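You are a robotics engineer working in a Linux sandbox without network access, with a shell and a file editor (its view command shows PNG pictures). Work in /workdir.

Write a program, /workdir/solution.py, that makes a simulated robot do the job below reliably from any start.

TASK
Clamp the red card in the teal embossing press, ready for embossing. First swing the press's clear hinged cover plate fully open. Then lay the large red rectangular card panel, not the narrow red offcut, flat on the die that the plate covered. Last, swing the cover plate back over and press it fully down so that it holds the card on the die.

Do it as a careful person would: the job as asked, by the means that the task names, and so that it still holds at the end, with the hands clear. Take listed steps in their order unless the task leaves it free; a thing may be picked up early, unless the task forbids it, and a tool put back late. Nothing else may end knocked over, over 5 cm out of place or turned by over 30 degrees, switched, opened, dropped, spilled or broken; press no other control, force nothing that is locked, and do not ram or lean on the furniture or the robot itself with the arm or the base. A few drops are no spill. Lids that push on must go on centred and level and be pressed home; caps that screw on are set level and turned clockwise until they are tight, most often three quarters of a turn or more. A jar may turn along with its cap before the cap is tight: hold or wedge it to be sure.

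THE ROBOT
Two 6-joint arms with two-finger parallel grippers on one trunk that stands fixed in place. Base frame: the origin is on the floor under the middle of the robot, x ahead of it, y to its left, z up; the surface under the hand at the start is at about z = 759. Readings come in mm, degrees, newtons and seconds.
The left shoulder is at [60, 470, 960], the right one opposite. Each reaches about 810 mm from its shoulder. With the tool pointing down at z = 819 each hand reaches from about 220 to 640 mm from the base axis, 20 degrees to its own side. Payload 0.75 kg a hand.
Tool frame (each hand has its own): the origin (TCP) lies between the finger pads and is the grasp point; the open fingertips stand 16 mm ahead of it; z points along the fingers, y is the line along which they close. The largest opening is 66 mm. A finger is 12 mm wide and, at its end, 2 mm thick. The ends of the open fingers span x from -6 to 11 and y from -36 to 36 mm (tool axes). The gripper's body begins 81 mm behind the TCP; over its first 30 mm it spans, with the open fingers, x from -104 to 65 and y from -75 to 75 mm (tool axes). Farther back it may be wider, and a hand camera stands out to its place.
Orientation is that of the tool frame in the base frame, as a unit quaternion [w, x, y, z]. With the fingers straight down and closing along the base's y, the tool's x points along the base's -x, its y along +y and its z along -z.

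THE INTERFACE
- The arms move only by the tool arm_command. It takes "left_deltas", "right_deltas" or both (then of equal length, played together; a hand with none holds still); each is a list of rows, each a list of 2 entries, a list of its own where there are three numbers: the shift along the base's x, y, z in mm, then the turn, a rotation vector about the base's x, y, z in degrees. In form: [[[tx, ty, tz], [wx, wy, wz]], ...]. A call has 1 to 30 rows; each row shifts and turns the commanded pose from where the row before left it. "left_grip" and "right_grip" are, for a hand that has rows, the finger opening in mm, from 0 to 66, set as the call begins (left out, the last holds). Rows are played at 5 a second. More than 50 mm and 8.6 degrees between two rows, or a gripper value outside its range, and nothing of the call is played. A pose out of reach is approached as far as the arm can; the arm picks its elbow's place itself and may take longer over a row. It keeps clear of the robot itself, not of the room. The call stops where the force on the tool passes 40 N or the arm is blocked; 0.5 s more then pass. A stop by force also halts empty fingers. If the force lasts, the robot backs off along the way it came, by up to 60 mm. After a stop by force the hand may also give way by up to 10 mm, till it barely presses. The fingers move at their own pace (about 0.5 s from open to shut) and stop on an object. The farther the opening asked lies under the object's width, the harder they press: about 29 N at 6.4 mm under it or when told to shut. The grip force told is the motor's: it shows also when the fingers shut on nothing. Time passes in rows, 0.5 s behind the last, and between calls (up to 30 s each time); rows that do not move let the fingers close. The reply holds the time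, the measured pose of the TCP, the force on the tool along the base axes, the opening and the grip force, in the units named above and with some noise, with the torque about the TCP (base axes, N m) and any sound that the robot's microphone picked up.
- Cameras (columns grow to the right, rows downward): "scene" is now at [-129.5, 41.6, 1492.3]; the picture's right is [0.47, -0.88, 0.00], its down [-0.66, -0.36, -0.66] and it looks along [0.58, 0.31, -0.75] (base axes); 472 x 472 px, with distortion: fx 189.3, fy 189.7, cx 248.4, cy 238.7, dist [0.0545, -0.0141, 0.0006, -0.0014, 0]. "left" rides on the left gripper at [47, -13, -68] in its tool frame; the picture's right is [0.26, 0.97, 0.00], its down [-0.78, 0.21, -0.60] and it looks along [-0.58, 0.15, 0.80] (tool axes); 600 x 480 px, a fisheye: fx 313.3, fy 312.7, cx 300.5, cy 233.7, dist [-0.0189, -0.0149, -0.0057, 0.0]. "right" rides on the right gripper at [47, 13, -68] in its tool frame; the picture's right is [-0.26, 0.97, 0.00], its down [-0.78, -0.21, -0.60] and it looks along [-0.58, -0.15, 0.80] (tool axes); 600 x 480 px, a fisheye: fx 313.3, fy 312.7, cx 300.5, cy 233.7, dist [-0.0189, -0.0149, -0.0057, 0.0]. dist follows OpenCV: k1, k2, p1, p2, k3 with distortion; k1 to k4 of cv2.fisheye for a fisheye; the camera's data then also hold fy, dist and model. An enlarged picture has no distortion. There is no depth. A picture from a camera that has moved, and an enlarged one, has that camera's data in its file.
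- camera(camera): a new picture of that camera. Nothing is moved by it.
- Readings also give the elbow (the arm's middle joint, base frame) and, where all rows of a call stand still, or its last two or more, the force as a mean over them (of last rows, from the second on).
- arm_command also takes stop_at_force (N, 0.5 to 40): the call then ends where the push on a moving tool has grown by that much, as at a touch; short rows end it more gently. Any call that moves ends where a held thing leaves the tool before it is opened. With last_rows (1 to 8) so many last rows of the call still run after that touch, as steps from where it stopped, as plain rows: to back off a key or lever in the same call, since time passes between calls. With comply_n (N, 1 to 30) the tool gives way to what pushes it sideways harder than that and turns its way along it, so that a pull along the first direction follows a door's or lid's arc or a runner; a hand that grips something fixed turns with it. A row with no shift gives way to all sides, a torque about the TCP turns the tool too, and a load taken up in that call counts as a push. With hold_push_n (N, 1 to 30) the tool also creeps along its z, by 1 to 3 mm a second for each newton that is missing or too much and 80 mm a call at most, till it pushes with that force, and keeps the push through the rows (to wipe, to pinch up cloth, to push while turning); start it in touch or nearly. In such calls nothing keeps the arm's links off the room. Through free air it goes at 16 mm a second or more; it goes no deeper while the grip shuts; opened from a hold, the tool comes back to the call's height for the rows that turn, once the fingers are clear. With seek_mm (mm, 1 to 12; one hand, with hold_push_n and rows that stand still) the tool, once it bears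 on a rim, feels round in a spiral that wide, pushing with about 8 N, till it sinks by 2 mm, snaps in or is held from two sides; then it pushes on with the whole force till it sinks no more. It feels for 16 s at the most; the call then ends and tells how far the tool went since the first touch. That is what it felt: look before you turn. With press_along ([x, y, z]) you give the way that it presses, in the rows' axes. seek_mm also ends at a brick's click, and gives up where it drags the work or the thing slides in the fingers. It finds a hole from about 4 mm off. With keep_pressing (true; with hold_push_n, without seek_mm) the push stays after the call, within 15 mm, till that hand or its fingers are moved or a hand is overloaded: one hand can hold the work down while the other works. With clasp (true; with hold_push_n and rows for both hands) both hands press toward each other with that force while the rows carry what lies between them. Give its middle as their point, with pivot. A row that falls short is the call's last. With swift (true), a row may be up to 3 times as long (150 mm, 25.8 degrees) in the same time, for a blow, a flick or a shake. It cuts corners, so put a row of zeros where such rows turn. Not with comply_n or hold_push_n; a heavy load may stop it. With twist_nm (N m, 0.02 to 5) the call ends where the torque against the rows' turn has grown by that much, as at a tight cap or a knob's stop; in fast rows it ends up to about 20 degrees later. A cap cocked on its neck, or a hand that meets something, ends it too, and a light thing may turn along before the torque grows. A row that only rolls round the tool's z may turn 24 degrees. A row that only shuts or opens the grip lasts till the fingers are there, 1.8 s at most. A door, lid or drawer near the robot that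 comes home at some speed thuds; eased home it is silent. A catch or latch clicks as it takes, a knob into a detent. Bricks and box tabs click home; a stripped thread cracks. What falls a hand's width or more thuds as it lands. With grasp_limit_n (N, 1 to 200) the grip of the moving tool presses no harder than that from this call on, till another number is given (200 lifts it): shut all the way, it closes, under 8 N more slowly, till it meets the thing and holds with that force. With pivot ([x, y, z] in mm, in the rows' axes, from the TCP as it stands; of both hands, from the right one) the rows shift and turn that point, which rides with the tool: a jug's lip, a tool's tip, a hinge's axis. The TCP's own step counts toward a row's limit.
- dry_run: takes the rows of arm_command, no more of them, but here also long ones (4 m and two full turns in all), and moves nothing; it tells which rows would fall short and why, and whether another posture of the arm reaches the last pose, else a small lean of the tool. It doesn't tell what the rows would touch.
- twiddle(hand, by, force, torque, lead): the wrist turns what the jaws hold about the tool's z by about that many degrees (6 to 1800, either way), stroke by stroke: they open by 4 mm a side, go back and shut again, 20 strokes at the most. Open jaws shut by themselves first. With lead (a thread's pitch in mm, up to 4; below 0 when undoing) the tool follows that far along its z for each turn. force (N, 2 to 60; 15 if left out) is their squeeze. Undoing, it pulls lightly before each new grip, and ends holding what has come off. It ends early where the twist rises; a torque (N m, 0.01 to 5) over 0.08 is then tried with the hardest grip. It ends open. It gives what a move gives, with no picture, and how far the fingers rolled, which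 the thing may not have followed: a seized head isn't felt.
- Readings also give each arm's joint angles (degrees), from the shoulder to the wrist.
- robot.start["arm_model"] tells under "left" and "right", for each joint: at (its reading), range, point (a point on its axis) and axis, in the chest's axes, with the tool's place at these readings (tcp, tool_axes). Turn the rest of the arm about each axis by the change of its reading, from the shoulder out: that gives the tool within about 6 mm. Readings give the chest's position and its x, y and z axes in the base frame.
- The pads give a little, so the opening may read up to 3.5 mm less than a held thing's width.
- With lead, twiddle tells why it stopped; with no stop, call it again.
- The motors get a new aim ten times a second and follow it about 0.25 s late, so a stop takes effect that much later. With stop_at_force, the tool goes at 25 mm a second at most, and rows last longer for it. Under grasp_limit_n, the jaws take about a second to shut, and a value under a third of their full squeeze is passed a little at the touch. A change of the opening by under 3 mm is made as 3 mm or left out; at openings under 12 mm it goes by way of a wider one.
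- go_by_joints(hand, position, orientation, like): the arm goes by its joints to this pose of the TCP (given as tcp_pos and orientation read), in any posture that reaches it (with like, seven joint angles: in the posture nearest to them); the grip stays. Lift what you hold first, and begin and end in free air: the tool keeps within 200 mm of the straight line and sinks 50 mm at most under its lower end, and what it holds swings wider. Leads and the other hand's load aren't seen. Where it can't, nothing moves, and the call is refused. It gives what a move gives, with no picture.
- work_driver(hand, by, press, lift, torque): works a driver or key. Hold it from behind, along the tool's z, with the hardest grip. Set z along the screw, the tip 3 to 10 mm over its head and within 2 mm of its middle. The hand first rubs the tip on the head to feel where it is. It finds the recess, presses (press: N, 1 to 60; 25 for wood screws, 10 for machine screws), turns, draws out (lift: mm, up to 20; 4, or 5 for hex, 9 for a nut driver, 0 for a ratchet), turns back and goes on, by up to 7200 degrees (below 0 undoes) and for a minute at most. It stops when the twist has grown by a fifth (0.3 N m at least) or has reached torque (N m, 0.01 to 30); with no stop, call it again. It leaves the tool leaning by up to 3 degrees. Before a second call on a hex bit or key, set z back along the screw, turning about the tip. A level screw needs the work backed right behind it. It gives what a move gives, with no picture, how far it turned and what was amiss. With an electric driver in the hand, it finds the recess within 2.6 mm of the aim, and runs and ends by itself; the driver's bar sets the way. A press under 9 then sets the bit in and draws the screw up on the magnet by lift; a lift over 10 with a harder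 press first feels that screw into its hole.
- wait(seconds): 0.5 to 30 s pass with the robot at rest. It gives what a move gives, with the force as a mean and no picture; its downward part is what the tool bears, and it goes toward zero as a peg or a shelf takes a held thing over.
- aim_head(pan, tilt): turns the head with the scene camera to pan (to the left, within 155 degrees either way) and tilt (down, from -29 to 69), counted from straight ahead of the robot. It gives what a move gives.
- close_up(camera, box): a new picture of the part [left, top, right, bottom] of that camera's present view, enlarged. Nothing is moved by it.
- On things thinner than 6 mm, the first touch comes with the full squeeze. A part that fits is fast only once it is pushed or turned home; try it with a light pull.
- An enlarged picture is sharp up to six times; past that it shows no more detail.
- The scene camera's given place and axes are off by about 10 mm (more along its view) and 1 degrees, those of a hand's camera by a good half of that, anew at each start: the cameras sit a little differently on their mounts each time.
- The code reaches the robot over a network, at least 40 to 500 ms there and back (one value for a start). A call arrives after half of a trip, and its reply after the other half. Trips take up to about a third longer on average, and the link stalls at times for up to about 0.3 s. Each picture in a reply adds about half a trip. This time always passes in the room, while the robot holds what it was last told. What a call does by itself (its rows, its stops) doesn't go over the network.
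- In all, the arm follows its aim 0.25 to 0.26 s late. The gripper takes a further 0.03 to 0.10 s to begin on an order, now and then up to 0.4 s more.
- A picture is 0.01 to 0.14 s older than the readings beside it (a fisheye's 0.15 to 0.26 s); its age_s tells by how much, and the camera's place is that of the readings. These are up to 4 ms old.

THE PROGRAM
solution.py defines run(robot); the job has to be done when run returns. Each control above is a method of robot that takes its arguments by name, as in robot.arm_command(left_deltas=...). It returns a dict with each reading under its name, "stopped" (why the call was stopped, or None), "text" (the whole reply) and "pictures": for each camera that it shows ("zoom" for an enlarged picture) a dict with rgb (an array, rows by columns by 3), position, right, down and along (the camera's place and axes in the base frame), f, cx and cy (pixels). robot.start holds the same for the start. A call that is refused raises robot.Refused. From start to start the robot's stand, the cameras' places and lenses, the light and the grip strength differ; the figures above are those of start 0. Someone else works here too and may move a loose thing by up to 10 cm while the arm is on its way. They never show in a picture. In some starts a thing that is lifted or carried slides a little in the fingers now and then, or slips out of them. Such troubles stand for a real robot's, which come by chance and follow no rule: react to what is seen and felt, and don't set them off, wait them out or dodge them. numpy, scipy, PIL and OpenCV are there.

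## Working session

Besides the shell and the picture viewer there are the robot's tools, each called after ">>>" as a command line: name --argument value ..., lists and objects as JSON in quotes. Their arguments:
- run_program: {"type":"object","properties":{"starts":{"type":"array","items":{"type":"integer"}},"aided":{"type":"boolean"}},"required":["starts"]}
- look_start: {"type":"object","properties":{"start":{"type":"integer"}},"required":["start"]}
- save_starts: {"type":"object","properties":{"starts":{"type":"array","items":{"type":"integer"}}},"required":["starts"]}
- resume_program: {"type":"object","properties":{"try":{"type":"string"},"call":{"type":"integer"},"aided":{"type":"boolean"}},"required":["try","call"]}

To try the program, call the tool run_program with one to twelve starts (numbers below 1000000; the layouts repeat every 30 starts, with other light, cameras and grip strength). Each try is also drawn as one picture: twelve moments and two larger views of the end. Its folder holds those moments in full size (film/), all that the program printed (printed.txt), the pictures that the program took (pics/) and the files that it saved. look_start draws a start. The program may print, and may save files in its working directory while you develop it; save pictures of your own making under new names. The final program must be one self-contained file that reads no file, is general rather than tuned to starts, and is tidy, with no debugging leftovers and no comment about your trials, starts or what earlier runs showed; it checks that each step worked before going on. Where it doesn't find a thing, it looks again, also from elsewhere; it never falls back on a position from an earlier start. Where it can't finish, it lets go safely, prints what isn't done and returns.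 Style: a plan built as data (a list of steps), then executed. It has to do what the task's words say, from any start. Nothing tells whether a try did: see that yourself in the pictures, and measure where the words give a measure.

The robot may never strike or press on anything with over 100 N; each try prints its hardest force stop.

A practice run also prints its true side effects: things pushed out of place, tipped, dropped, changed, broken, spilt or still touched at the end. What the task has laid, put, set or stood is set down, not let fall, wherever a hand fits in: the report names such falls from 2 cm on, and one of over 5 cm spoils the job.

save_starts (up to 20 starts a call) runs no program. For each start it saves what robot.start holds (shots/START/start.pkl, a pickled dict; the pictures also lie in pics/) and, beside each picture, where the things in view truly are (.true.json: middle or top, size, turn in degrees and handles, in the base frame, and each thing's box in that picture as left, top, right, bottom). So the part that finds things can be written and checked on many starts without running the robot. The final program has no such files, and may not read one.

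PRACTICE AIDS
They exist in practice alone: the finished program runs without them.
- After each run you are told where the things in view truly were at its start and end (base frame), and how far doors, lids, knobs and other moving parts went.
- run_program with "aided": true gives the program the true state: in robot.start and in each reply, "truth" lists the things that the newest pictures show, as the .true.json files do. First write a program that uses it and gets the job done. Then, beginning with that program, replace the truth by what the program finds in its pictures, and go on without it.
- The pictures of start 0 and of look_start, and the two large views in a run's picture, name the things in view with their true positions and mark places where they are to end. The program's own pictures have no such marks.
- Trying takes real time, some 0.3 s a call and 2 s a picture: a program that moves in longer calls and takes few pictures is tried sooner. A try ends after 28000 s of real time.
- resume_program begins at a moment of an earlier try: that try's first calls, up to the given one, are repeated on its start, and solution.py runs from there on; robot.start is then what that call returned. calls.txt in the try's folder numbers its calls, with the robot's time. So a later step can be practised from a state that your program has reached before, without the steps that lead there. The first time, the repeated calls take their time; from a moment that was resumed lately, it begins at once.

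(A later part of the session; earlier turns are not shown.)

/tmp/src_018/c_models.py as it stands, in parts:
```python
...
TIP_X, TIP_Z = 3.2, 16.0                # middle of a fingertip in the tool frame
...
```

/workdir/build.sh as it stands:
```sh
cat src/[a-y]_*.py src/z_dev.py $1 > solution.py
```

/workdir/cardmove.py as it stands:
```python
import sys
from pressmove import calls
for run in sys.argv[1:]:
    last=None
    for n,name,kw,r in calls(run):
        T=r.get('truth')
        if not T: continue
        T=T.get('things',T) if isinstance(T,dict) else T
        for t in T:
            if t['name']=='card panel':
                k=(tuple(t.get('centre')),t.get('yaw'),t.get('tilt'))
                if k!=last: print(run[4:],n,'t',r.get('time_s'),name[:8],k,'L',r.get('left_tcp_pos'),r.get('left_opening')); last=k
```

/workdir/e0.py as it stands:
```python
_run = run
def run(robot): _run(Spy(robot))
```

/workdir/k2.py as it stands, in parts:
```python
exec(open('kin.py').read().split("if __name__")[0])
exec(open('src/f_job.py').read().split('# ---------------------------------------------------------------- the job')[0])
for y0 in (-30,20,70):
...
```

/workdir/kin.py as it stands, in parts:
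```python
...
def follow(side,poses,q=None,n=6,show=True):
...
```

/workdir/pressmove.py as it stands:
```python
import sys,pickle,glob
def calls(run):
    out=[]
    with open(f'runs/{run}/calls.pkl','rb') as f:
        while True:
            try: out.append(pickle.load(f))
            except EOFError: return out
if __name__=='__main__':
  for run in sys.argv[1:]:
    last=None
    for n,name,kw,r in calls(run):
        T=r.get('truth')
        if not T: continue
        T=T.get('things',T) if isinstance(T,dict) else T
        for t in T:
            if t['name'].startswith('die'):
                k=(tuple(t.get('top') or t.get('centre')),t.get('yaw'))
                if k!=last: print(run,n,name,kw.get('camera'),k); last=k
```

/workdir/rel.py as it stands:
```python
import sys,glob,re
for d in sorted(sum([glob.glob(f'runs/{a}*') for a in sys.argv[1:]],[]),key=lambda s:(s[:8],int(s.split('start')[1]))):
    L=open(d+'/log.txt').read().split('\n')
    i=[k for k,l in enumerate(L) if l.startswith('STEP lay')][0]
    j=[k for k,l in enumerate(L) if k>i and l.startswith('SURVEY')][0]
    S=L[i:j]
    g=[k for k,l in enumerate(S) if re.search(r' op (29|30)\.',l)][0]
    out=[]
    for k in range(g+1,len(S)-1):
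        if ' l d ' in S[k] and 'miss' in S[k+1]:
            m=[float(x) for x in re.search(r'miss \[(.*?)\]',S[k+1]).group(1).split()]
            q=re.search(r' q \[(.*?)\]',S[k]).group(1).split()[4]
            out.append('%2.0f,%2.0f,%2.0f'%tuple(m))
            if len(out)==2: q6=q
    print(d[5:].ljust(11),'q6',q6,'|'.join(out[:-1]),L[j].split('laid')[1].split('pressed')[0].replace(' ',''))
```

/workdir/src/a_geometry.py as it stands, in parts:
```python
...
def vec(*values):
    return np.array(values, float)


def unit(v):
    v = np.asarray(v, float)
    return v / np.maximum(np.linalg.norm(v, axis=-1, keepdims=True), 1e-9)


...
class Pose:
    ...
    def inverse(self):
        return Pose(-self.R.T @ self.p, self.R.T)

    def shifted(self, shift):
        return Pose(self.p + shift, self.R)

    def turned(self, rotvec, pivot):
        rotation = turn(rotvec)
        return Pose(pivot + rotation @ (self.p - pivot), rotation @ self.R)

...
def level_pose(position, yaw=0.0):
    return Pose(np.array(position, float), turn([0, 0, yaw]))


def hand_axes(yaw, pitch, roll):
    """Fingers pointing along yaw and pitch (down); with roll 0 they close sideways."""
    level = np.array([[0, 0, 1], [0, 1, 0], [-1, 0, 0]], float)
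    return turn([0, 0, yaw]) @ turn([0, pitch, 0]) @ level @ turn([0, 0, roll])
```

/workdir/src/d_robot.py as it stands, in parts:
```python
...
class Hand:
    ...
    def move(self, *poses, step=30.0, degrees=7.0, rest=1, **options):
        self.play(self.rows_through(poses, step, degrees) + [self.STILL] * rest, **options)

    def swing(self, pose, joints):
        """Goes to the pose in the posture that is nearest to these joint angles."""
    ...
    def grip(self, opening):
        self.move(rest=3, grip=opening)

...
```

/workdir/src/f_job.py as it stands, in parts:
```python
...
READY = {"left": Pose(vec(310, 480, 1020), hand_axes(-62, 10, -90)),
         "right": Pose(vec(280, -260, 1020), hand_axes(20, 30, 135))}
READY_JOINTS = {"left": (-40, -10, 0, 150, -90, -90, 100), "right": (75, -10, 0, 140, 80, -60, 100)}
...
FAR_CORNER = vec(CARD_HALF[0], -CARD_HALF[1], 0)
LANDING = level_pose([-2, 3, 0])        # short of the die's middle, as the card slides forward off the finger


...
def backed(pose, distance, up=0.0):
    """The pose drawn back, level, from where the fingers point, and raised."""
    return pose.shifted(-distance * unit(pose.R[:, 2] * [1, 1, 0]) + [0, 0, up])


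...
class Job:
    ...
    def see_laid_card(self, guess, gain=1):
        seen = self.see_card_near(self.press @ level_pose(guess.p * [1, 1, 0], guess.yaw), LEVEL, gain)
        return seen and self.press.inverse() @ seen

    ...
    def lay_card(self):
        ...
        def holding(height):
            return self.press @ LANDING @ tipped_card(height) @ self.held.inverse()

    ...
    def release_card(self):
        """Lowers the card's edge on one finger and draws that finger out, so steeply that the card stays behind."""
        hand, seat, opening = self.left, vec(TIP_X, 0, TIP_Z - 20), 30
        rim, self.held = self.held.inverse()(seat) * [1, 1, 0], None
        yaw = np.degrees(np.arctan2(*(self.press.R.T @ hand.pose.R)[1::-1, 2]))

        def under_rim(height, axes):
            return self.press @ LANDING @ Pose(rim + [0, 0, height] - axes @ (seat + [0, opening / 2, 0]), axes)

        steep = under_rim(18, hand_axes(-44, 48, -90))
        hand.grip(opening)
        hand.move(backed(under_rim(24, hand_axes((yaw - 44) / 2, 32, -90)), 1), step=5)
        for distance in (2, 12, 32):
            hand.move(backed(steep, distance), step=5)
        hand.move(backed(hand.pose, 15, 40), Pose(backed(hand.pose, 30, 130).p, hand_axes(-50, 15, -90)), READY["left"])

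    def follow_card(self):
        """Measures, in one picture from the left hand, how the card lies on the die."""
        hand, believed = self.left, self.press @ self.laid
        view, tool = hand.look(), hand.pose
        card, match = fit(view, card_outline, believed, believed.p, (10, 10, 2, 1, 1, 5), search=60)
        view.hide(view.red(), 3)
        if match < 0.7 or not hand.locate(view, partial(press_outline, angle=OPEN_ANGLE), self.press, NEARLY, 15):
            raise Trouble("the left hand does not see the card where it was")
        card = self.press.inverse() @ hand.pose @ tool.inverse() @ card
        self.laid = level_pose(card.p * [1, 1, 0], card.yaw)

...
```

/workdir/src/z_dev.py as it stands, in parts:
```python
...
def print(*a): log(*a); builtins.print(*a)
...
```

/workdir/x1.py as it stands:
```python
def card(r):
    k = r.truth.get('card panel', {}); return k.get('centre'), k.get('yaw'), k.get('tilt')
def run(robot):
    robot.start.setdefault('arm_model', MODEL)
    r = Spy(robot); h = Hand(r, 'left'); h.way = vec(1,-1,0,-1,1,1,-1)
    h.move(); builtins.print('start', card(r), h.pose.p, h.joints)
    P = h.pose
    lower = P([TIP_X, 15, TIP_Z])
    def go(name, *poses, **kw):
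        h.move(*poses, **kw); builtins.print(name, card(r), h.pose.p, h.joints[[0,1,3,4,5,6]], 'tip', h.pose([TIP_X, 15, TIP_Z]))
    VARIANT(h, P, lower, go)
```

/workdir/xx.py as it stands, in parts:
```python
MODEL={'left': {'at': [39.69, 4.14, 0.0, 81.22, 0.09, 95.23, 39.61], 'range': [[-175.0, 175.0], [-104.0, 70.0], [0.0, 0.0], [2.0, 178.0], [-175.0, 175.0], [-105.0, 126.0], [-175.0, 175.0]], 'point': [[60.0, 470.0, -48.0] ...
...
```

>>> resume_program --try "020_start22" --call 94 --aided true

```text
start 22: the program ran to its end; ended at 138 s after 6 calls; force stops 0; side effects: none; picture: runs/022_start22/film.png
truly, at the start (base frame, mm): press cover plate middle [403.0, 21.0, 801.0], turned to -0.0 degrees (shut 0.0, open 108.0); card panel middle [400.0, 300.0, 857.0], turned -90.0 degrees; die of the embossing press top [405.0, 20.0, 799.0], turned -90.0 degrees; floating hinge of the press cover middle [405.0, -44.0, 801.0], slid to -0.3 (shut 0.0, open 1.0); press bed middle [405.0, 22.0, 794.0], slid to 0.0 (shut 0.0, open 250.0); roller bearings middle [530.0, 20.0, 823.0], slid to -0.0 (shut 0.0, open 3.0); press roller middle [530.0, 20.0, 820.0], turned to -0.0 degrees (shut 0.0, open 360.0); pen pot middle [400.0, 300.0, 808.0], turned -90.0 degrees; embossing press middle [530.0, 20.0, 815.0], turned -90.0 degrees; press crank middle [530.0, 146.0, 809.0], turned to 0.0 degrees (shut 0.0, open 1800.0)
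truly, at the end (base frame, mm): press cover plate middle [403.0, -64.0, 863.0], turned to 108.0 degrees (shut 0.0, open 108.0); card panel middle [400.0, 26.0, 800.0], turned -90.0 degrees; die of the embossing press top [405.0, 20.0, 799.0], turned -90.0 degrees; press bed middle [405.0, 22.0, 794.0], slid to 0.0 (shut 0.0, open 250.0); floating hinge of the press cover middle [405.0, -44.0, 801.0], slid to -0.6 (shut 0.0, open 1.0); press crank middle [530.0, 146.0, 809.0], turned to 0.1 degrees (shut 0.0, open 1800.0); press roller middle [530.0, 20.0, 820.0], turned to -0.0 degrees (shut 0.0, open 360.0); roller bearings middle [530.0, 20.0, 823.0], slid to -0.0 (shut 0.0, open 3.0); pen pot middle [400.0, 300.0, 808.0], turned -90.0 degrees; embossing press middle [530.0, 20.0, 815.0], turned -90.0 degrees; gift tag middle [676.0, 223.0, 769.0], turned -124.0 degrees; cover of the winter card middle [648.0, 380.0, 763.0], turned to -0.0 degrees (shut 0.0, open 170.0); winter card middle [648.0, 380.0, 762.0], turned -90.0 degrees
truly, parts that move: press cover plate turns from 0 (shut) to 108 (open) degrees: -0 at the start, -0 to 108 on the way, 108 at the end; floating hinge of the press cover slides from 0 (shut) to 1 (open) mm: -0.3 at the start, -0.6 to -0.3 on the way, -0.6 at the end; press bed slides from 0 (shut) to 250 (open) mm: 0 at the start, 0 to 0 on the way, 0 at the end; roller bearings slides from 0 (shut) to 3 (open) mm: -0 at the start, -0 to -0 on the way, -0 at the end; press roller turns from 0 (shut) to 360 (open) degrees: -0 at the start, -0 to -0 on the way, -0 at the end; press crank turns from 0 (shut) to 1800 (open) degrees: 0 at the start, 0 to 0.1 on the way, 0.1 at the end; cover of the winter card turns from 0 (shut) to 170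 (open) degrees: -0 at the start, -0 to -0 on the way, -0 at the end
start ([399.0, 19.0, 806.0], -86.0, 8) [331.6  53.1 828.3] [ 62.7  24.9   0.  118.5  61.5 -16.6  35.4]
12 ([392.0, 24.0, 805.0], -87.0, 4) [323.3  60.2 827.3] [ 63.3  23.9 120.7  60.  -17.2  37.5] tip [323.3  58.8 805.2]
('roll', 15) ([394.0, 24.0, 806.0], -87.0, 5) [326.9  63.3 828.6] [ 63.   23.7 121.   59.7 -18.   52.3] tip [325.   58.8 807. ]
('roll', 30) ([395.0, 23.0, 806.0], -87.0, 5) [327.2  66.8 826.6] [ 62.5  23.7 121.6  57.1 -17.7  69.9] tip [323.6  58.7 806.3]
('roll', 45) ([397.0, 23.0, 806.0], -87.0, 5) [328.5  69.4 825.5] [ 62.1  23.6 122.1  55.1 -17.8  86.3] tip [324.3  57.9 807. ]
32 ([400.0, 26.0, 800.0], -90.0, 0) [315.6  83.7 824.6] [ 63.1  21.8 126.4  50.9 -20.1  91.8] tip [311.5  72.1 806.1]
```

```bash
cd /workdir && python3 - <<'E'
import re
p='src/f_job.py'; s=open(p).read()
s=s.replace('''LANDING = level_pose([-2, 3, 0])        # short of the die's middle, as the card slides forward off the finger
''','')
s=s.replace('self.press @ LANDING @ ','self.press @ ')
old=s[s.index("        steep = under_rim(18"):s.index("    def follow_card")]
new='''        steep = under_rim(19, hand_axes(-44, 48, -130))
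        hand.grip(opening)
        hand.move(backed(under_rim(24, hand_axes((yaw - 44) / 2, 32, -90)), 1), step=5)
        for distance in (2, 12, 32):
            hand.move(backed(steep, distance), step=5)
        hand.move(backed(hand.pose, 15, 40), Pose(backed(hand.pose, 30, 130).p, hand_axes(-50, 15, -90)))
        hand.swing(READY["left"], READY_JOINTS["left"])

'''
s=s.replace(old,new).replace("vec(TIP_X, 0, TIP_Z - 20), 30","vec(TIP_X, 0, TIP_Z - 20), 36")
open(p,'w').write(s)
E
sed -i 's/op (29|30)/op (29|30|35|36)/' rel.py; sh build.sh e0.py
```

```text
(no output)
```

>>> run_program --starts '[22,25,17,23,28,29]' --aided true

```text
start 22: the program ran to its end; ended at 261 s after 170 calls; force stops 0; side effects: none; picture: runs/023_start22/film.png
truly, at the start (base frame, mm): press cover plate middle [403.0, 21.0, 801.0], turned to -0.0 degrees (shut 0.0, open 108.0); card panel middle [400.0, 300.0, 857.0], turned -90.0 degrees; die of the embossing press top [405.0, 20.0, 799.0], turned -90.0 degrees; floating hinge of the press cover middle [405.0, -44.0, 801.0], slid to -0.3 (shut 0.0, open 1.0); press bed middle [405.0, 22.0, 794.0], slid to 0.0 (shut 0.0, open 250.0); roller bearings middle [530.0, 20.0, 823.0], slid to -0.0 (shut 0.0, open 3.0); press roller middle [530.0, 20.0, 820.0], turned to -0.0 degrees (shut 0.0, open 360.0); pen pot middle [400.0, 300.0, 808.0], turned -90.0 degrees; embossing press middle [530.0, 20.0, 815.0], turned -90.0 degrees; press crank middle [530.0, 146.0, 809.0], turned to 0.0 degrees (shut 0.0, open 1800.0)
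truly, at the end (base frame, mm): press cover plate middle [403.0, 21.0, 802.0], turned to 0.0 degrees (shut 0.0, open 108.0); card panel middle [405.0, 20.0, 799.0], turned -91.0 degrees; die of the embossing press top [405.0, 20.0, 799.0], turned -90.0 degrees; pen pot middle [400.0, 300.0, 808.0], turned -90.0 degrees; floating hinge of the press cover middle [405.0, -44.0, 802.0], slid to 0.1 (shut 0.0, open 1.0); press bed middle [405.0, 22.0, 794.0], slid to 0.0 (shut 0.0, open 250.0); paper sheet middle [581.0, 655.0, 761.0], its own corners [[560.0, 782.0, 759.0], [457.0, 688.0, 759.0], [602.0, 528.0, 762.0], [705.0, 622.0, 762.0]], 100% lying open; paper sheet middle [584.0, 660.0, 761.0], its own corners [[560.0, 786.0, 759.0], [459.0, 690.0, 759.0], [607.0, 533.0, 762.0], [709.0, 629.0, 762.0]], 100% lying open; roller bearings middle [530.0, 20.0, 823.0], slid to -0.0 (shut 0.0, open 3.0); press roller middle [530.0, 20.0, 820.0], turned to -0.0 degrees (shut 0.0, open 360.0); cover of the winter card middle [648.0, 380.0, 763.0], turned to -0.0 degrees (shut 0.0, open 170.0); winter card middle [648.0, 380.0, 762.0], turned -90.0 degrees
truly, parts that move: press cover plate turns from 0 (shut) to 108 (open) degrees: -0 at the start, -0 to 108 on the way, 0 at the end; floating hinge of the press cover slides from 0 (shut) to 1 (open) mm: -0.3 at the start, -0.6 to 1.2 on the way, 0.1 at the end; press bed slides from 0 (shut) to 250 (open) mm: 0 at the start, 0 to 0 on the way, 0 at the end; roller bearings slides from 0 (shut) to 3 (open) mm: -0 at the start, -0 to -0 on the way, -0 at the end; press roller turns from 0 (shut) to 360 (open) degrees: -0 at the start, -0 to -0 on the way, -0 at the end; press crank turns from 0 (shut) to 1800 (open) degrees: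 0 at the start, 0 to 0.2 on the way, 0.2 at the end; cover of the winter card turns from 0 (shut) to 170 (open) degrees: -0 at the start, -0 to -0 on the way, -0 at the end
The card is clamped on the die.

start 25: the program ran to its end; ended at 277 s after 187 calls; force stops 0; side effects: none; picture: runs/023_start25/film.png
truly, at the start (base frame, mm): press cover plate middle [403.0, 21.0, 801.0], turned to -0.0 degrees (shut 0.0, open 108.0); card panel middle [400.0, 300.0, 857.0], turned -90.0 degrees; die of the embossing press top [405.0, 20.0, 799.0], turned -90.0 degrees; floating hinge of the press cover middle [405.0, -44.0, 801.0], slid to -0.3 (shut 0.0, open 1.0); pen pot middle [400.0, 300.0, 808.0], turned -90.0 degrees; press bed middle [405.0, 22.0, 794.0], slid to 0.0 (shut 0.0, open 250.0); roller bearings middle [530.0, 20.0, 823.0], slid to -0.0 (shut 0.0, open 3.0); press roller middle [530.0, 20.0, 820.0], turned to -0.0 degrees (shut 0.0, open 360.0); press crank middle [530.0, 147.0, 809.0], turned to 0.0 degrees (shut 0.0, open 1800.0); embossing press middle [530.0, 20.0, 815.0], turned -90.0 degrees; cover of the winter card middle [648.0, 380.0, 763.0], turned to -0.0 degrees (shut 0.0, open 170.0); gift tag middle [676.0, 224.0, 769.0], turned -124.0 degrees
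truly, at the end (base frame, mm): press cover plate middle [403.0, 21.0, 802.0], turned to 0.0 degrees (shut 0.0, open 108.0); card panel middle [404.0, 19.0, 799.0], turned -92.0 degrees; die of the embossing press top [405.0, 20.0, 799.0], turned -90.0 degrees; pen pot middle [400.0, 300.0, 808.0], turned -90.0 degrees; floating hinge of the press cover middle [405.0, -44.0, 802.0], slid to 0.1 (shut 0.0, open 1.0); press bed middle [405.0, 22.0, 794.0], slid to 0.0 (shut 0.0, open 250.0); paper sheet middle [581.0, 655.0, 761.0], its own corners [[560.0, 782.0, 759.0], [456.0, 688.0, 759.0], [602.0, 528.0, 762.0], [705.0, 622.0, 762.0]], 100% lying open; paper sheet middle [584.0, 660.0, 761.0], its own corners [[560.0, 786.0, 759.0], [459.0, 690.0, 759.0], [607.0, 533.0, 762.0], [708.0, 629.0, 762.0]], 100% lying open; cover of the winter card middle [648.0, 380.0, 763.0], turned to -0.0 degrees (shut 0.0, open 170.0); winter card middle [648.0, 380.0, 762.0], turned -90.0 degrees; roller bearings middle [530.0, 20.0, 823.0], slid to -0.0 (shut 0.0, open 3.0); press roller middle [530.0, 20.0, 820.0], turned to -0.0 degrees (shut 0.0, open 360.0); press crank middle [530.0, 147.0, 809.0], turned to 0.2 degrees (shut 0.0, open 1800.0)
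truly, parts that move: press cover plate turns from 0 (shut) to 108 (open) degrees: -0 at the start, -0 to 108 on the way, 0 at the end; floating hinge of the press cover slides from 0 (shut) to 1 (open) mm: -0.3 at the start, -0.6 to 1.2 on the way, 0.1 at the end; press bed slides from 0 (shut) to 250 (open) mm: 0 at the start, 0 to 0 on the way, 0 at the end; roller bearings slides from 0 (shut) to 3 (open) mm: -0 at the start, -0 to -0 on the way, -0 at the end; press roller turns from 0 (shut) to 360 (open) degrees: -0 at the start, -0 to -0 on the way, -0 at the end; press crank turns from 0 (shut) to 1800 (open) degrees: 0 at the start, 0 to 0.2 on the way, 0.2 at the end; cover of the winter card turns from 0 (shut) to 170 (open) degrees: -0 at the start, -0 to -0 on the way, -0 at the end
The card is clamped on the die.

start 17: the program ran to its end; ended at 277 s after 181 calls; force stops 0; side effects: none; picture: runs/023_start17/film.png
truly, at the start (base frame, mm): press cover plate middle [403.0, -29.0, 801.0], turned to -0.0 degrees (shut 0.0, open 108.0); card panel middle [400.0, 250.0, 857.0], turned -90.0 degrees; die of the embossing press top [405.0, -30.0, 799.0], turned -90.0 degrees; floating hinge of the press cover middle [405.0, -94.0, 801.0], slid to -0.3 (shut 0.0, open 1.0); press bed middle [405.0, -28.0, 794.0], slid to 0.0 (shut 0.0, open 250.0); roller bearings middle [530.0, -30.0, 823.0], slid to -0.0 (shut 0.0, open 3.0); press roller middle [530.0, -30.0, 820.0], turned to -0.0 degrees (shut 0.0, open 360.0); embossing press middle [530.0, -30.0, 815.0], turned -90.0 degrees; pen pot middle [400.0, 250.0, 808.0], turned -90.0 degrees; press crank middle [530.0, 97.0, 809.0], turned to 0.0 degrees (shut 0.0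, open 1800.0)
truly, at the end (base frame, mm): press cover plate middle [403.0, -29.0, 802.0], turned to 0.0 degrees (shut 0.0, open 108.0); card panel middle [402.0, -30.0, 799.0], turned -91.0 degrees; die of the embossing press top [405.0, -30.0, 799.0], turned -90.0 degrees; floating hinge of the press cover middle [405.0, -94.0, 802.0], slid to 0.1 (shut 0.0, open 1.0); pen pot middle [400.0, 250.0, 808.0], turned -90.0 degrees; press bed middle [405.0, -28.0, 794.0], slid to 0.0 (shut 0.0, open 250.0); paper sheet middle [581.0, 605.0, 761.0], its own corners [[560.0, 732.0, 759.0], [456.0, 638.0, 759.0], [602.0, 478.0, 762.0], [705.0, 572.0, 762.0]], 100% lying open; paper sheet middle [584.0, 610.0, 761.0], its own corners [[560.0, 736.0, 759.0], [459.0, 640.0, 759.0], [607.0, 483.0, 762.0], [708.0, 579.0, 762.0]], 100% lying open; roller bearings middle [530.0, -30.0, 823.0], slid to -0.0 (shut 0.0, open 3.0); press roller middle [530.0, -30.0, 820.0], turned to -0.0 degrees (shut 0.0, open 360.0); embossing press middle [530.0, -30.0, 815.0], turned -90.0 degrees; cover of the winter card middle [648.0, 330.0, 763.0], turned to -0.0 degrees (shut 0.0, open 170.0); winter card middle [648.0, 330.0, 762.0], turned -90.0 degrees; gift tag middle [696.0, 485.0, 771.0], turned -76.0 degrees
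truly, parts that move: press cover plate turns from 0 (shut) to 108 (open) degrees: -0 at the start, -0 to 108 on the way, 0 at the end; floating hinge of the press cover slides from 0 (shut) to 1 (open) mm: -0.3 at the start, -0.6 to 1.2 on the way, 0.1 at the end; press bed slides from 0 (shut) to 250 (open) mm: 0 at the start, 0 to 0 on the way, 0 at the end; roller bearings slides from 0 (shut) to 3 (open) mm: -0 at the start, -0 to -0 on the way, -0 at the end; press roller turns from 0 (shut) to 360 (open) degrees: -0 at the start, -0 to -0 on the way, -0 at the end; press crank turns from 0 (shut) to 1800 (open) degrees: 0 at the start, 0 to 0.2 on the way, 0.2 at the end; cover of the winter card turns from 0 (shut) to 170 (open) degrees: -0 at the start, -0 to -0 on the way, -0 at the end
The card is clamped on the die.

start 23: the program ran to its end; ended at 297 s after 182 calls; force stops 0; side effects: none; picture: runs/023_start23/film.png
truly, at the start (base frame, mm): press cover plate middle [403.0, 21.0, 801.0], turned to -0.0 degrees (shut 0.0, open 108.0); card panel middle [400.0, 300.0, 857.0], turned -90.0 degrees; die of the embossing press top [405.0, 20.0, 799.0], turned -90.0 degrees; press bed middle [405.0, 22.0, 794.0], slid to 0.0 (shut 0.0, open 250.0); pen pot middle [400.0, 300.0, 808.0], turned -90.0 degrees; press crank middle [530.0, 146.0, 809.0], turned to 0.0 degrees (shut 0.0, open 1800.0); roller bearings middle [530.0, 20.0, 823.0], slid to -0.0 (shut 0.0, open 3.0); press roller middle [530.0, 20.0, 820.0], turned to -0.0 degrees (shut 0.0, open 360.0); embossing press middle [530.0, 20.0, 815.0], turned -90.0 degrees
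truly, at the end (base frame, mm): press cover plate middle [403.0, 21.0, 802.0], turned to 0.0 degrees (shut 0.0, open 108.0); card panel middle [406.0, 22.0, 799.0], turned -88.0 degrees; die of the embossing press top [405.0, 20.0, 799.0], turned -90.0 degrees; pen pot middle [400.0, 300.0, 808.0], turned -90.0 degrees; floating hinge of the press cover middle [405.0, -44.0, 802.0], slid to 0.1 (shut 0.0, open 1.0); press bed middle [405.0, 22.0, 794.0], slid to 0.0 (shut 0.0, open 250.0); paper sheet middle [581.0, 655.0, 761.0], its own corners [[560.0, 782.0, 759.0], [457.0, 688.0, 759.0], [602.0, 528.0, 762.0], [705.0, 622.0, 762.0]], 100% lying open; paper sheet middle [584.0, 660.0, 761.0], its own corners [[560.0, 786.0, 759.0], [459.0, 690.0, 759.0], [607.0, 533.0, 762.0], [709.0, 629.0, 762.0]], 100% lying open
truly, parts that move: press cover plate turns from 0 (shut) to 108 (open) degrees: -0 at the start, -0 to 108 on the way, 0 at the end; press bed slides from 0 (shut) to 250 (open) mm: 0 at the start, 0 to 0 on the way, 0 at the end; press crank turns from 0 (shut) to 1800 (open) degrees: 0 at the start, 0 to 0.2 on the way, 0.2 at the end; roller bearings slides from 0 (shut) to 3 (open) mm: -0 at the start, -0 to -0 on the way, -0 at the end; press roller turns from 0 (shut) to 360 (open) degrees: -0 at the start, -0 to -0 on the way, -0 at the end; floating hinge of the press cover slides from 0 (shut) to 1 (open) mm: -0.3 at the start, -0.6 to 1.2 on the way, 0.1 at the end; cover of the winter card turns from 0 (shut) to 170 (open) degrees: -0 at the start, -0 to -0 on the way, -0 at the end
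The card is clamped on the die.

start 28: the program ran to its end; ended at 262 s after 176 calls; force stops 0; side effects: none; picture: runs/023_start28/film.png
truly, at the start (base frame, mm): press cover plate middle [403.0, 21.0, 801.0], turned to -0.0 degrees (shut 0.0, open 108.0); card panel middle [400.0, 300.0, 857.0], turned -90.0 degrees; die of the embossing press top [405.0, 20.0, 799.0], turned -90.0 degrees; floating hinge of the press cover middle [405.0, -44.0, 801.0], slid to -0.3 (shut 0.0, open 1.0); press bed middle [405.0, 22.0, 794.0], slid to 0.0 (shut 0.0, open 250.0); roller bearings middle [530.0, 20.0, 823.0], slid to -0.0 (shut 0.0, open 3.0); press roller middle [530.0, 20.0, 820.0], turned to -0.0 degrees (shut 0.0, open 360.0); pen pot middle [400.0, 300.0, 808.0], turned -90.0 degrees; embossing press middle [530.0, 20.0, 815.0], turned -90.0 degrees; press crank middle [530.0, 147.0, 809.0], turned to 0.0 degrees (shut 0.0, open 1800.0)
truly, at the end (base frame, mm): press cover plate middle [403.0, 22.0, 802.0], turned to 0.0 degrees (shut 0.0, open 108.0); card panel middle [403.0, 21.0, 799.0], turned -90.0 degrees; die of the embossing press top [405.0, 21.0, 799.0], turned -90.0 degrees; pen pot middle [400.0, 300.0, 808.0], turned -90.0 degrees; floating hinge of the press cover middle [405.0, -43.0, 802.0], slid to 0.1 (shut 0.0, open 1.0); press bed middle [405.0, 23.0, 794.0], slid to 0.0 (shut 0.0, open 250.0); paper sheet middle [581.0, 655.0, 761.0], its own corners [[560.0, 782.0, 759.0], [456.0, 688.0, 759.0], [602.0, 528.0, 762.0], [705.0, 622.0, 762.0]], 100% lying open; paper sheet middle [584.0, 660.0, 761.0], its own corners [[560.0, 786.0, 759.0], [459.0, 690.0, 759.0], [607.0, 533.0, 762.0], [708.0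, 629.0, 762.0]], 100% lying open; roller bearings middle [530.0, 20.0, 823.0], slid to -0.0 (shut 0.0, open 3.0); press roller middle [530.0, 20.0, 820.0], turned to 0.0 degrees (shut 0.0, open 360.0); cover of the winter card middle [648.0, 380.0, 763.0], turned to -0.0 degrees (shut 0.0, open 170.0); winter card middle [648.0, 380.0, 762.0], turned -90.0 degrees; embossing press middle [530.0, 20.0, 815.0], turned -90.0 degrees
truly, parts that move: press cover plate turns from 0 (shut) to 108 (open) degrees: -0 at the start, -0 to 108 on the way, 0 at the end; floating hinge of the press cover slides from 0 (shut) to 1 (open) mm: -0.3 at the start, -0.6 to 1.2 on the way, 0.1 at the end; press bed slides from 0 (shut) to 250 (open) mm: 0 at the start, 0 to 0 on the way, 0 at the end; roller bearings slides from 0 (shut) to 3 (open) mm: -0 at the start, -0 to -0 on the way, -0 at the end; press roller turns from 0 (shut) to 360 (open) degrees: -0 at the start, -0 to -0 on the way, 0 at the end; press crank turns from 0 (shut) to 1800 (open) degrees: 0 at the start, 0 to 0.2 on the way, 0.2 at the end; cover of the winter card turns from 0 (shut) to 170 (open) degrees: -0 at the start, -0 to -0 on the way, -0 at the end
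The card is clamped on the die.

start 29: the program ran to its end; ended at 227 s after 171 calls; force stops 0; side effects: none; picture: runs/023_start29/film.png
truly, at the start (base frame, mm): press cover plate middle [403.0, 21.0, 801.0], turned to -0.0 degrees (shut 0.0, open 108.0); card panel middle [400.0, 300.0, 857.0], turned -90.0 degrees; die of the embossing press top [405.0, 20.0, 799.0], turned -90.0 degrees; floating hinge of the press cover middle [405.0, -44.0, 801.0], slid to -0.3 (shut 0.0, open 1.0); press bed middle [405.0, 22.0, 794.0], slid to 0.0 (shut 0.0, open 250.0); roller bearings middle [530.0, 20.0, 823.0], slid to -0.0 (shut 0.0, open 3.0); press roller middle [530.0, 20.0, 820.0], turned to -0.0 degrees (shut 0.0, open 360.0); pen pot middle [400.0, 300.0, 808.0], turned -90.0 degrees; embossing press middle [530.0, 20.0, 815.0], turned -90.0 degrees; press crank middle [530.0, 147.0, 809.0], turned to 0.0 degrees (shut 0.0, open 1800.0)
truly, at the end (base frame, mm): press cover plate middle [403.0, 21.0, 802.0], turned to 0.0 degrees (shut 0.0, open 108.0); card panel middle [406.0, 21.0, 799.0], turned -88.0 degrees; die of the embossing press top [405.0, 20.0, 799.0], turned -90.0 degrees; pen pot middle [400.0, 300.0, 808.0], turned -90.0 degrees; floating hinge of the press cover middle [405.0, -44.0, 802.0], slid to 0.1 (shut 0.0, open 1.0); press bed middle [405.0, 22.0, 794.0], slid to 0.0 (shut 0.0, open 250.0); paper sheet middle [581.0, 655.0, 761.0], its own corners [[560.0, 782.0, 759.0], [456.0, 688.0, 759.0], [602.0, 528.0, 762.0], [705.0, 622.0, 762.0]], 100% lying open; paper sheet middle [584.0, 660.0, 761.0], its own corners [[560.0, 786.0, 759.0], [459.0, 690.0, 759.0], [607.0, 533.0, 762.0], [708.0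, 629.0, 762.0]], 100% lying open; roller bearings middle [530.0, 20.0, 823.0], slid to -0.0 (shut 0.0, open 3.0); press roller middle [530.0, 20.0, 820.0], turned to -0.0 degrees (shut 0.0, open 360.0); cover of the winter card middle [648.0, 380.0, 763.0], turned to -0.0 degrees (shut 0.0, open 170.0); winter card middle [648.0, 380.0, 762.0], turned -90.0 degrees
truly, parts that move: press cover plate turns from 0 (shut) to 108 (open) degrees: -0 at the start, -0 to 108 on the way, 0 at the end; floating hinge of the press cover slides from 0 (shut) to 1 (open) mm: -0.3 at the start, -0.6 to 1.2 on the way, 0.1 at the end; press bed slides from 0 (shut) to 250 (open) mm: 0 at the start, 0 to 0 on the way, 0 at the end; roller bearings slides from 0 (shut) to 3 (open) mm: -0 at the start, -0 to -0 on the way, -0 at the end; press roller turns from 0 (shut) to 360 (open) degrees: -0 at the start, -0 to -0 on the way, -0 at the end; press crank turns from 0 (shut) to 1800 (open) degrees: 0 at the start, 0 to 0.1 on the way, 0.1 at the end; cover of the winter card turns from 0 (shut) to 170 (open) degrees: -0 at the start, -0 to -0 on the way, -0 at the end
The card is clamped on the die.
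```

```bash
cd /workdir && python3 summ.py 023; for s in 17 22 23 25 28 29; do echo $s; python3 cardmove.py 023_start$s | grep " 3[56]\.[0-9]$" | sed 's/.*((/((/; s/ L .*//' | tr '\n' ' '; echo; done
```

```text
023_start17 GOTLNCP ([3.5,2.7],-2.7) > -0.6 0.1 0.8 0.4 1.6 > ([-3.3,-0.5],-0.9) F O20T18L20N22C16 (0.76, 'fit12', 'press') 
023_start22 GOTLNCP ([-7.3,5.2],-1.9) > -3.9 -2.4 3.3 > ([0.1,0.2],-1.1) F O19T17L17N17C19 ['#155 thud']
023_start23 GOTLNCP ([-5.8,-0.0],4.5) > -4.7 -3.3 -1.8 0.1 1.3 1.5 > ([1.0,1.7],1.9) F O21T17L17N20C21 (0.82, 'fit47', 'press') (0.82, 'fit49', 'press') (0.82, 'fit56', 'press') 
023_start25 GOTLNCP ([-1.6,10.6],-5.5) > -11.4 -10.1 0.2 1.0 0.6 0.8 1.0 > ([-0.7,-0.5],-2.0) F O22T16L16N17C19 ['#170 thud']
023_start28 GOTLNCP ([4.7,-2.9],-0.8) > 0.0 0.1 4.2 > ([-1.6,0.2],-0.2) F O24T17L17N21C17 (0.77, 'fit06', 'press') (0.83, 'fit13', 'press') (0.76, 'fit31', 'press') 
023_start29 GOTLNCP ([-0.0,-1.1],3.5) > 0.1 -0.0 1.0 1.8 > ([0.5,1.3],2.6) F O21T18L18N19C17 
17
((404.0, -29.0, 812.0), -90.0, 9) ((405.0, -29.0, 811.0), -91.0, 13) ((409.0, -35.0, 812.0), -88.0, 11) ((408.0, -29.0, 808.0), -91.0, 8) ((408.0, -27.0, 800.0), -93.0, 0) 
22
((406.0, 19.0, 813.0), -90.0, 10) ((404.0, 20.0, 808.0), -90.0, 6) ((403.0, 16.0, 807.0), -87.0, 6) ((395.0, 22.0, 807.0), -87.0, 6) ((397.0, 25.0, 800.0), -92.0, 0) 
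23
((404.0, 19.0, 812.0), -90.0, 9) ((404.0, 20.0, 810.0), -91.0, 12) ((404.0, 14.0, 809.0), -90.0, 11) ((399.0, 19.0, 807.0), -85.0, 9) ((399.0, 20.0, 800.0), -85.0, 0) 
25
((402.0, 20.0, 812.0), -89.0, 9) ((408.0, 21.0, 811.0), -93.0, 13) ((411.0, 17.0, 812.0), -91.0, 11) ((408.0, 20.0, 809.0), -92.0, 8) ((403.0, 30.0, 800.0), -96.0, 1) 
28
((406.0, 20.0, 812.0), -91.0, 9) ((405.0, 20.0, 806.0), -91.0, 7) ((410.0, 17.0, 806.0), -90.0, 6) ((410.0, 18.0, 803.0), -91.0, 3) ((410.0, 18.0, 799.0), -91.0, 0) 
29
((407.0, 19.0, 813.0), -90.0, 9) ((407.0, 19.0, 809.0), -90.0, 11) ((408.0, 15.0, 808.0), -89.0, 10) ((405.0, 18.0, 808.0), -87.0, 10) ((405.0, 19.0, 799.0), -87.0, 0) 
```

```bash
cd /workdir && python3 -c "
exec(open('x_model.py').read()); print(MODEL['left']['range'])" && cat > v1.py <<'E'
def VARIANT(h, P, lower, go):
    side = unit(np.cross([0, 0, 1], P.R[:, 2]))
    Q = P.turned(8 * side, lower); go('p56', Q, step=5)
    Q = P.turned(16 * side, lower); go('p64', Q, step=5)
    for d in (10, 20, 30): go(d, backed(Q, d), step=5)
E
cat x_model.py x1.py v1.py > xx.py; sh build.sh xx.py
```

```text
[[-175.0, 175.0], [-104.0, 70.0], [0.0, 0.0], [2.0, 178.0], [-175.0, 175.0], [-105.0, 126.0], [-175.0, 175.0]]
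```

>>> resume_program --try "020_start22" --call 94 --aided true

```text
start 22: the program ran to its end; ended at 137 s after 6 calls; force stops 0; side effects: none; picture: runs/024_start22/film.png
truly, at the start (base frame, mm): press cover plate middle [403.0, 21.0, 801.0], turned to -0.0 degrees (shut 0.0, open 108.0); card panel middle [400.0, 300.0, 857.0], turned -90.0 degrees; die of the embossing press top [405.0, 20.0, 799.0], turned -90.0 degrees; floating hinge of the press cover middle [405.0, -44.0, 801.0], slid to -0.3 (shut 0.0, open 1.0); press bed middle [405.0, 22.0, 794.0], slid to 0.0 (shut 0.0, open 250.0); roller bearings middle [530.0, 20.0, 823.0], slid to -0.0 (shut 0.0, open 3.0); press roller middle [530.0, 20.0, 820.0], turned to -0.0 degrees (shut 0.0, open 360.0); pen pot middle [400.0, 300.0, 808.0], turned -90.0 degrees; embossing press middle [530.0, 20.0, 815.0], turned -90.0 degrees; press crank middle [530.0, 146.0, 809.0], turned to 0.0 degrees (shut 0.0, open 1800.0)
truly, at the end (base frame, mm): press cover plate middle [403.0, -64.0, 863.0], turned to 108.0 degrees (shut 0.0, open 108.0); card panel middle [410.0, 16.0, 799.0], turned -91.0 degrees; die of the embossing press top [405.0, 20.0, 799.0], turned -90.0 degrees; press bed middle [405.0, 22.0, 794.0], slid to 0.0 (shut 0.0, open 250.0); floating hinge of the press cover middle [405.0, -44.0, 801.0], slid to -0.6 (shut 0.0, open 1.0); roller bearings middle [530.0, 20.0, 823.0], slid to -0.0 (shut 0.0, open 3.0); press roller middle [530.0, 20.0, 820.0], turned to -0.0 degrees (shut 0.0, open 360.0); embossing press middle [530.0, 20.0, 815.0], turned -90.0 degrees; press crank middle [530.0, 146.0, 809.0], turned to 0.1 degrees (shut 0.0, open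 1800.0); pen pot middle [400.0, 300.0, 808.0], turned -90.0 degrees; gift tag middle [676.0, 223.0, 769.0], turned -124.0 degrees
truly, parts that move: press cover plate turns from 0 (shut) to 108 (open) degrees: -0 at the start, -0 to 108 on the way, 108 at the end; floating hinge of the press cover slides from 0 (shut) to 1 (open) mm: -0.3 at the start, -0.6 to -0.3 on the way, -0.6 at the end; press bed slides from 0 (shut) to 250 (open) mm: 0 at the start, 0 to 0 on the way, 0 at the end; roller bearings slides from 0 (shut) to 3 (open) mm: -0 at the start, -0 to -0 on the way, -0 at the end; press roller turns from 0 (shut) to 360 (open) degrees: -0 at the start, -0 to -0 on the way, -0 at the end; press crank turns from 0 (shut) to 1800 (open) degrees: 0 at the start, 0 to 0.1 on the way, 0.1 at the end; cover of the winter card turns from 0 (shut) to 170 (open) degrees: -0 at the start, -0 to -0 on the way, -0 at the end
start ([399.0, 19.0, 806.0], -86.0, 8) [331.6  53.1 828.3] [ 62.7  24.9   0.  118.5  61.5 -16.6  35.4]
p56 ([402.0, 16.0, 808.0], -88.0, 10) [332.1  51.7 827.4] [ 61.7  24.9 113.  115.6 -13.2 -19.5] tip [329.9  52.5 805.4]
p64 ([409.0, 13.0, 811.0], -90.0, 14) [337.7  49.3 829.8] [ 60.1  25.9 106.6 153.  -20.1 -57.6] tip [333.4  52.  808.2]
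10 ([410.0, 16.0, 799.0], -91.0, 0) [328.8  56.5 825. ] [ 60.8  25.2 108.8 150.3 -19.6 -54. ] tip [324.4  59.4 803.5]
20 ([410.0, 16.0, 799.0], -91.0, 0) [321.6  62.3 827.9] [ 61.3  23.5 111.3 148.7 -18.6 -52. ] tip [317.2  64.9 806.3]
30 ([410.0, 16.0, 799.0], -91.0, 0) [313.6  69.2 828. ] [ 61.7  22.1 113.8 146.6 -17.7 -49.7] tip [309.3  71.9 806.4]
```

```bash
cd /workdir && cat > k3.py <<'E'
from kin import *
for y0 in (-30,20,70):
  for yaw,pitch in ((-44,48),(-44,58),(-36,60),(-30,60),(-82,60)):
    O=vec(405,y0,799)
    def ur(h,y,p):
        A=hand_axes(y,p,-90); return Pose(O+[-56,51,h]-A@vec(3,20,-4),A)
    bk=lambda P,d,u=0: P.shifted(-d*unit(P.R[:,2]*[1,1,0])+[0,0,u])
    S=ur(21,yaw,pitch)
    print(y0,yaw,pitch)
    q=follow('left',[('a',ur(40,-62,14))],q=np.array([52,32,0,129,-17,-56,96.]),show=False)
    follow('left',[('half',ur(24,(yaw-62)/2,36)),('steep',S),('out',bk(S,47,40))],q=q)
E
python3 k3.py | sed 's/wrist.*//; s/  */ /g' | paste - - - - | cut -c1-220
```

```text
-30 -44 48	 half [ 58. 30. 112. 16. -16. 78.] err 0 min|j6| 16 	 steep [ 60. 31. 103. 115. -12. -13.] err 0 min|j6| 9 	 out [ 62. 19. 113. 118. -14. -15.] err 0 min|j6| 12 
-30 -44 58	 half [ 58. 30. 112. 16. -16. 78.] err 0 min|j6| 16 	 steep [ 59. 33. 95. 159. -23. -57.] err 0 min|j6| 7 	 out [ 61. 21. 106. 157. -24. -54.] err 0 min|j6| 23 
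-30 -36 60	 half [ 60. 30. 111. 31. -17. 67.] err 0 min|j6| 17 	 steep [ 61. 34. 92. 154. -29. -46.] err 0 min|j6| 11 	 out [ 63. 23. 103. 153. -30. -42.] err 0 min|j6| 29 
-30 -30 60	 half [ 61. 30. 111. 41. -19. 60.] err 0 min|j6| 19 	 steep [ 61. 34. 91. 150. -32. -36.] err 0 min|j6| 14 	 out [ 65. 24. 101. 149. -34. -33.] err 0 min|j6| 32 
-30 -82 60	 half [ 51. 31. 110. -53. -21. 129.] err 0 min|j6| 21 	 steep [ 51. 33. 103. -111. -20. 175.] err 43 min|j6| 17 	 out [ 47. 23. 111. -114. -23. 175.] err 43 min|j6| 20 
20 -44 48	 half [ 54. 25. 122. 2. -21. 88.] err 0 min|j6| 21 	 steep [ 57. 25. 114. 87. -8. 13.] err 0 min|j6| 8 	 out [ 58. 13. 124. 101. -10. -1.] err 0 min|j6| 9 
20 -44 58	 half [ 54. 25. 122. 2. -21. 88.] err 0 min|j6| 21 	 steep [ 56. 27. 106. 158. -17. -59.] err 0 min|j6| 5 	 out [ 57. 15. 116. 158. -19. -58.] err 0 min|j6| 17 
20 -36 60	 half [ 56. 25. 121. 15. -21. 80.] err 0 min|j6| 21 	 steep [ 57. 27. 104. 152. -22. -45.] err 0 min|j6| 9 	 out [ 60. 16. 113. 152. -25. -43.] err 0 min|j6| 23 
20 -30 60	 half [ 57. 26. 121. 24. -22. 74.] err 0 min|j6| 22 	 steep [ 58. 28. 103. 147. -26. -35.] err 0 min|j6| 13 	 out [ 62. 17. 112. 147. -29. -32.] err 0 min|j6| 26 
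20 -82 60	 half [ 46. 27. 119. -53. -26. 124.] err 0 min|j6| 26 	 steep [ 47. 28. 109. -114. -22. 175.] err 31 min|j6| 20 	 out [ 42. 18. 117. -118. -26. 175.] err 33 min|j6| 23 
70 -44 48	 half [ 49. 21. 130. -8. -26. 95.] err 0 min|j6| 26 	 steep [ 52. 20. 123. 45. -8. 52.] err 0 min|j6| 8 	 out [ 53. 8. 133. 73. -6. 24.] err 0 min|j6| 6 
70 -44 58	 half [ 49. 21. 130. -8. -26. 95.] err 0 min|j6| 26 	 steep [ 51. 21. 116. 160. -11. -64.] err 0 min|j6| 2 	 out [ 53. 9. 125. 162. -14. -65.] err 0 min|j6| 12 
70 -36 60	 half [ 50. 21. 130. 3. -26. 88.] err 0 min|j6| 26 	 steep [ 53. 22. 114. 150. -17. -46.] err 0 min|j6| 7 	 out [ 55. 10. 123. 152. -20. -46.] err 0 min|j6| 17 
70 -30 60	 half [ 52. 21. 130. 11. -26. 84.] err 0 min|j6| 26 	 steep [ 54. 22. 114. 143. -20. -34.] err 0 min|j6| 11 	 out [ 58. 11. 122. 145. -24. -33.] err 0 min|j6| 20 
70 -82 60	 half [ 40. 23. 127. -55. -31. 121.] err 0 min|j6| 31 	 steep [ 42. 24. 115. -118. -24. 175.] err 20 min|j6| 23 	 out [ 37. 14. 123. -123. -29. 175.] err 23 min|j6| 25 
```

```bash
cd /workdir && cat > k3.py <<'E'
from kin import *
for y0 in (-30,20,70):
  for yaw,pitch in ((-32,58),):
    O=vec(405,y0,799)
    def ur(h,y,p):
        A=hand_axes(y,p,-90); return Pose(O+[-56,51,h]-A@vec(3,20,-4),A)
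    bk=lambda P,d,u=0: P.shifted(-d*unit(P.R[:,2]*[1,1,0])+[0,0,u])
    S=ur(21,yaw,pitch)
    print(y0,yaw,pitch)
    q=follow('left',[('a',ur(40,-62,14))],q=np.array([52,32,0,129,-17,-56,96.]),show=False)
    follow('left',[('half',ur(24,-42,36)),('steep',S),('out',bk(S,47,40)),('up',Pose(bk(S,62,130).p,hand_axes(-35,15,-90)))],q=q,n=12)
E
python3 k3.py | sed 's/wrist.*//; s/  */ /g' | paste - - - - - | cut -c1-260
python3 - <<'E'
p='/workdir/src/f_job.py'; s=open(p).read()
old=s[s.index("        hand, seat, opening = self.left"):s.index("    def follow_card")]
new='''        hand, seat, opening = self.left, vec(TIP_X, 0, TIP_Z - 20), 40
        rim, self.held = self.held.inverse()(seat) * [1, 1, 0], None

        def under_rim(height, yaw, pitch):
            axes = hand_axes(yaw, pitch, -90)
            return self.press @ Pose(rim + [0, 0, height] - axes @ (seat + [0, opening / 2, 0]), axes)

        hand.grip(opening)
        hand.move(backed(under_rim(23, -42, 36), 1), step=5)
        for distance in (3, 12, 32):
            hand.move(backed(under_rim(21, -32, 58), distance), step=5)
        hand.move(backed(hand.pose, 15, 40), Pose(backed(hand.pose, 30, 130).p, hand_axes(-35, 15, -90)))
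        hand.swing(READY["left"], READY_JOINTS["left"])

'''
s=s.replace(old,new)
open(p,'w').write(s)
E
sed -i 's/op (29|30|35|36)/op (29|30|35|36|39|40)/' rel.py; sh build.sh e0.py
```

```text
-30 -32 58	 half [ 62. 31. 110. 52. -21. 52.] err 0 min|j6| 21 	 steep [ 62. 34. 93. 147. -29. -35.] err 0 min|j6| 17 	 out [ 65. 23. 103. 146. -31. -31.] err 0 min|j6| 29 	 up [ 73. 14. 125. 55. -46. 56.] err 0 min|j6| 26 
20 -32 58	 half [ 59. 26. 121. 36. -23. 67.] err 0 min|j6| 23 	 steep [ 58. 27. 105. 142. -23. -32.] err 0 min|j6| 14 	 out [ 61. 16. 114. 143. -26. -30.] err 0 min|j6| 23 	 up [ 70. 8. 135. 49. -47. 62.] err 0 min|j6| 22 
70 -32 58	 half [ 54. 21. 130. 22. -26. 77.] err 0 min|j6| 26 	 steep [ 54. 22. 115. 137. -17. -30.] err 0 min|j6| 12 	 out [ 57. 10. 124. 141. -21. -31.] err 0 min|j6| 17 	 up [ 66. 1. 145. 42. -47. 67.] err 0 min|j6| 18 
```

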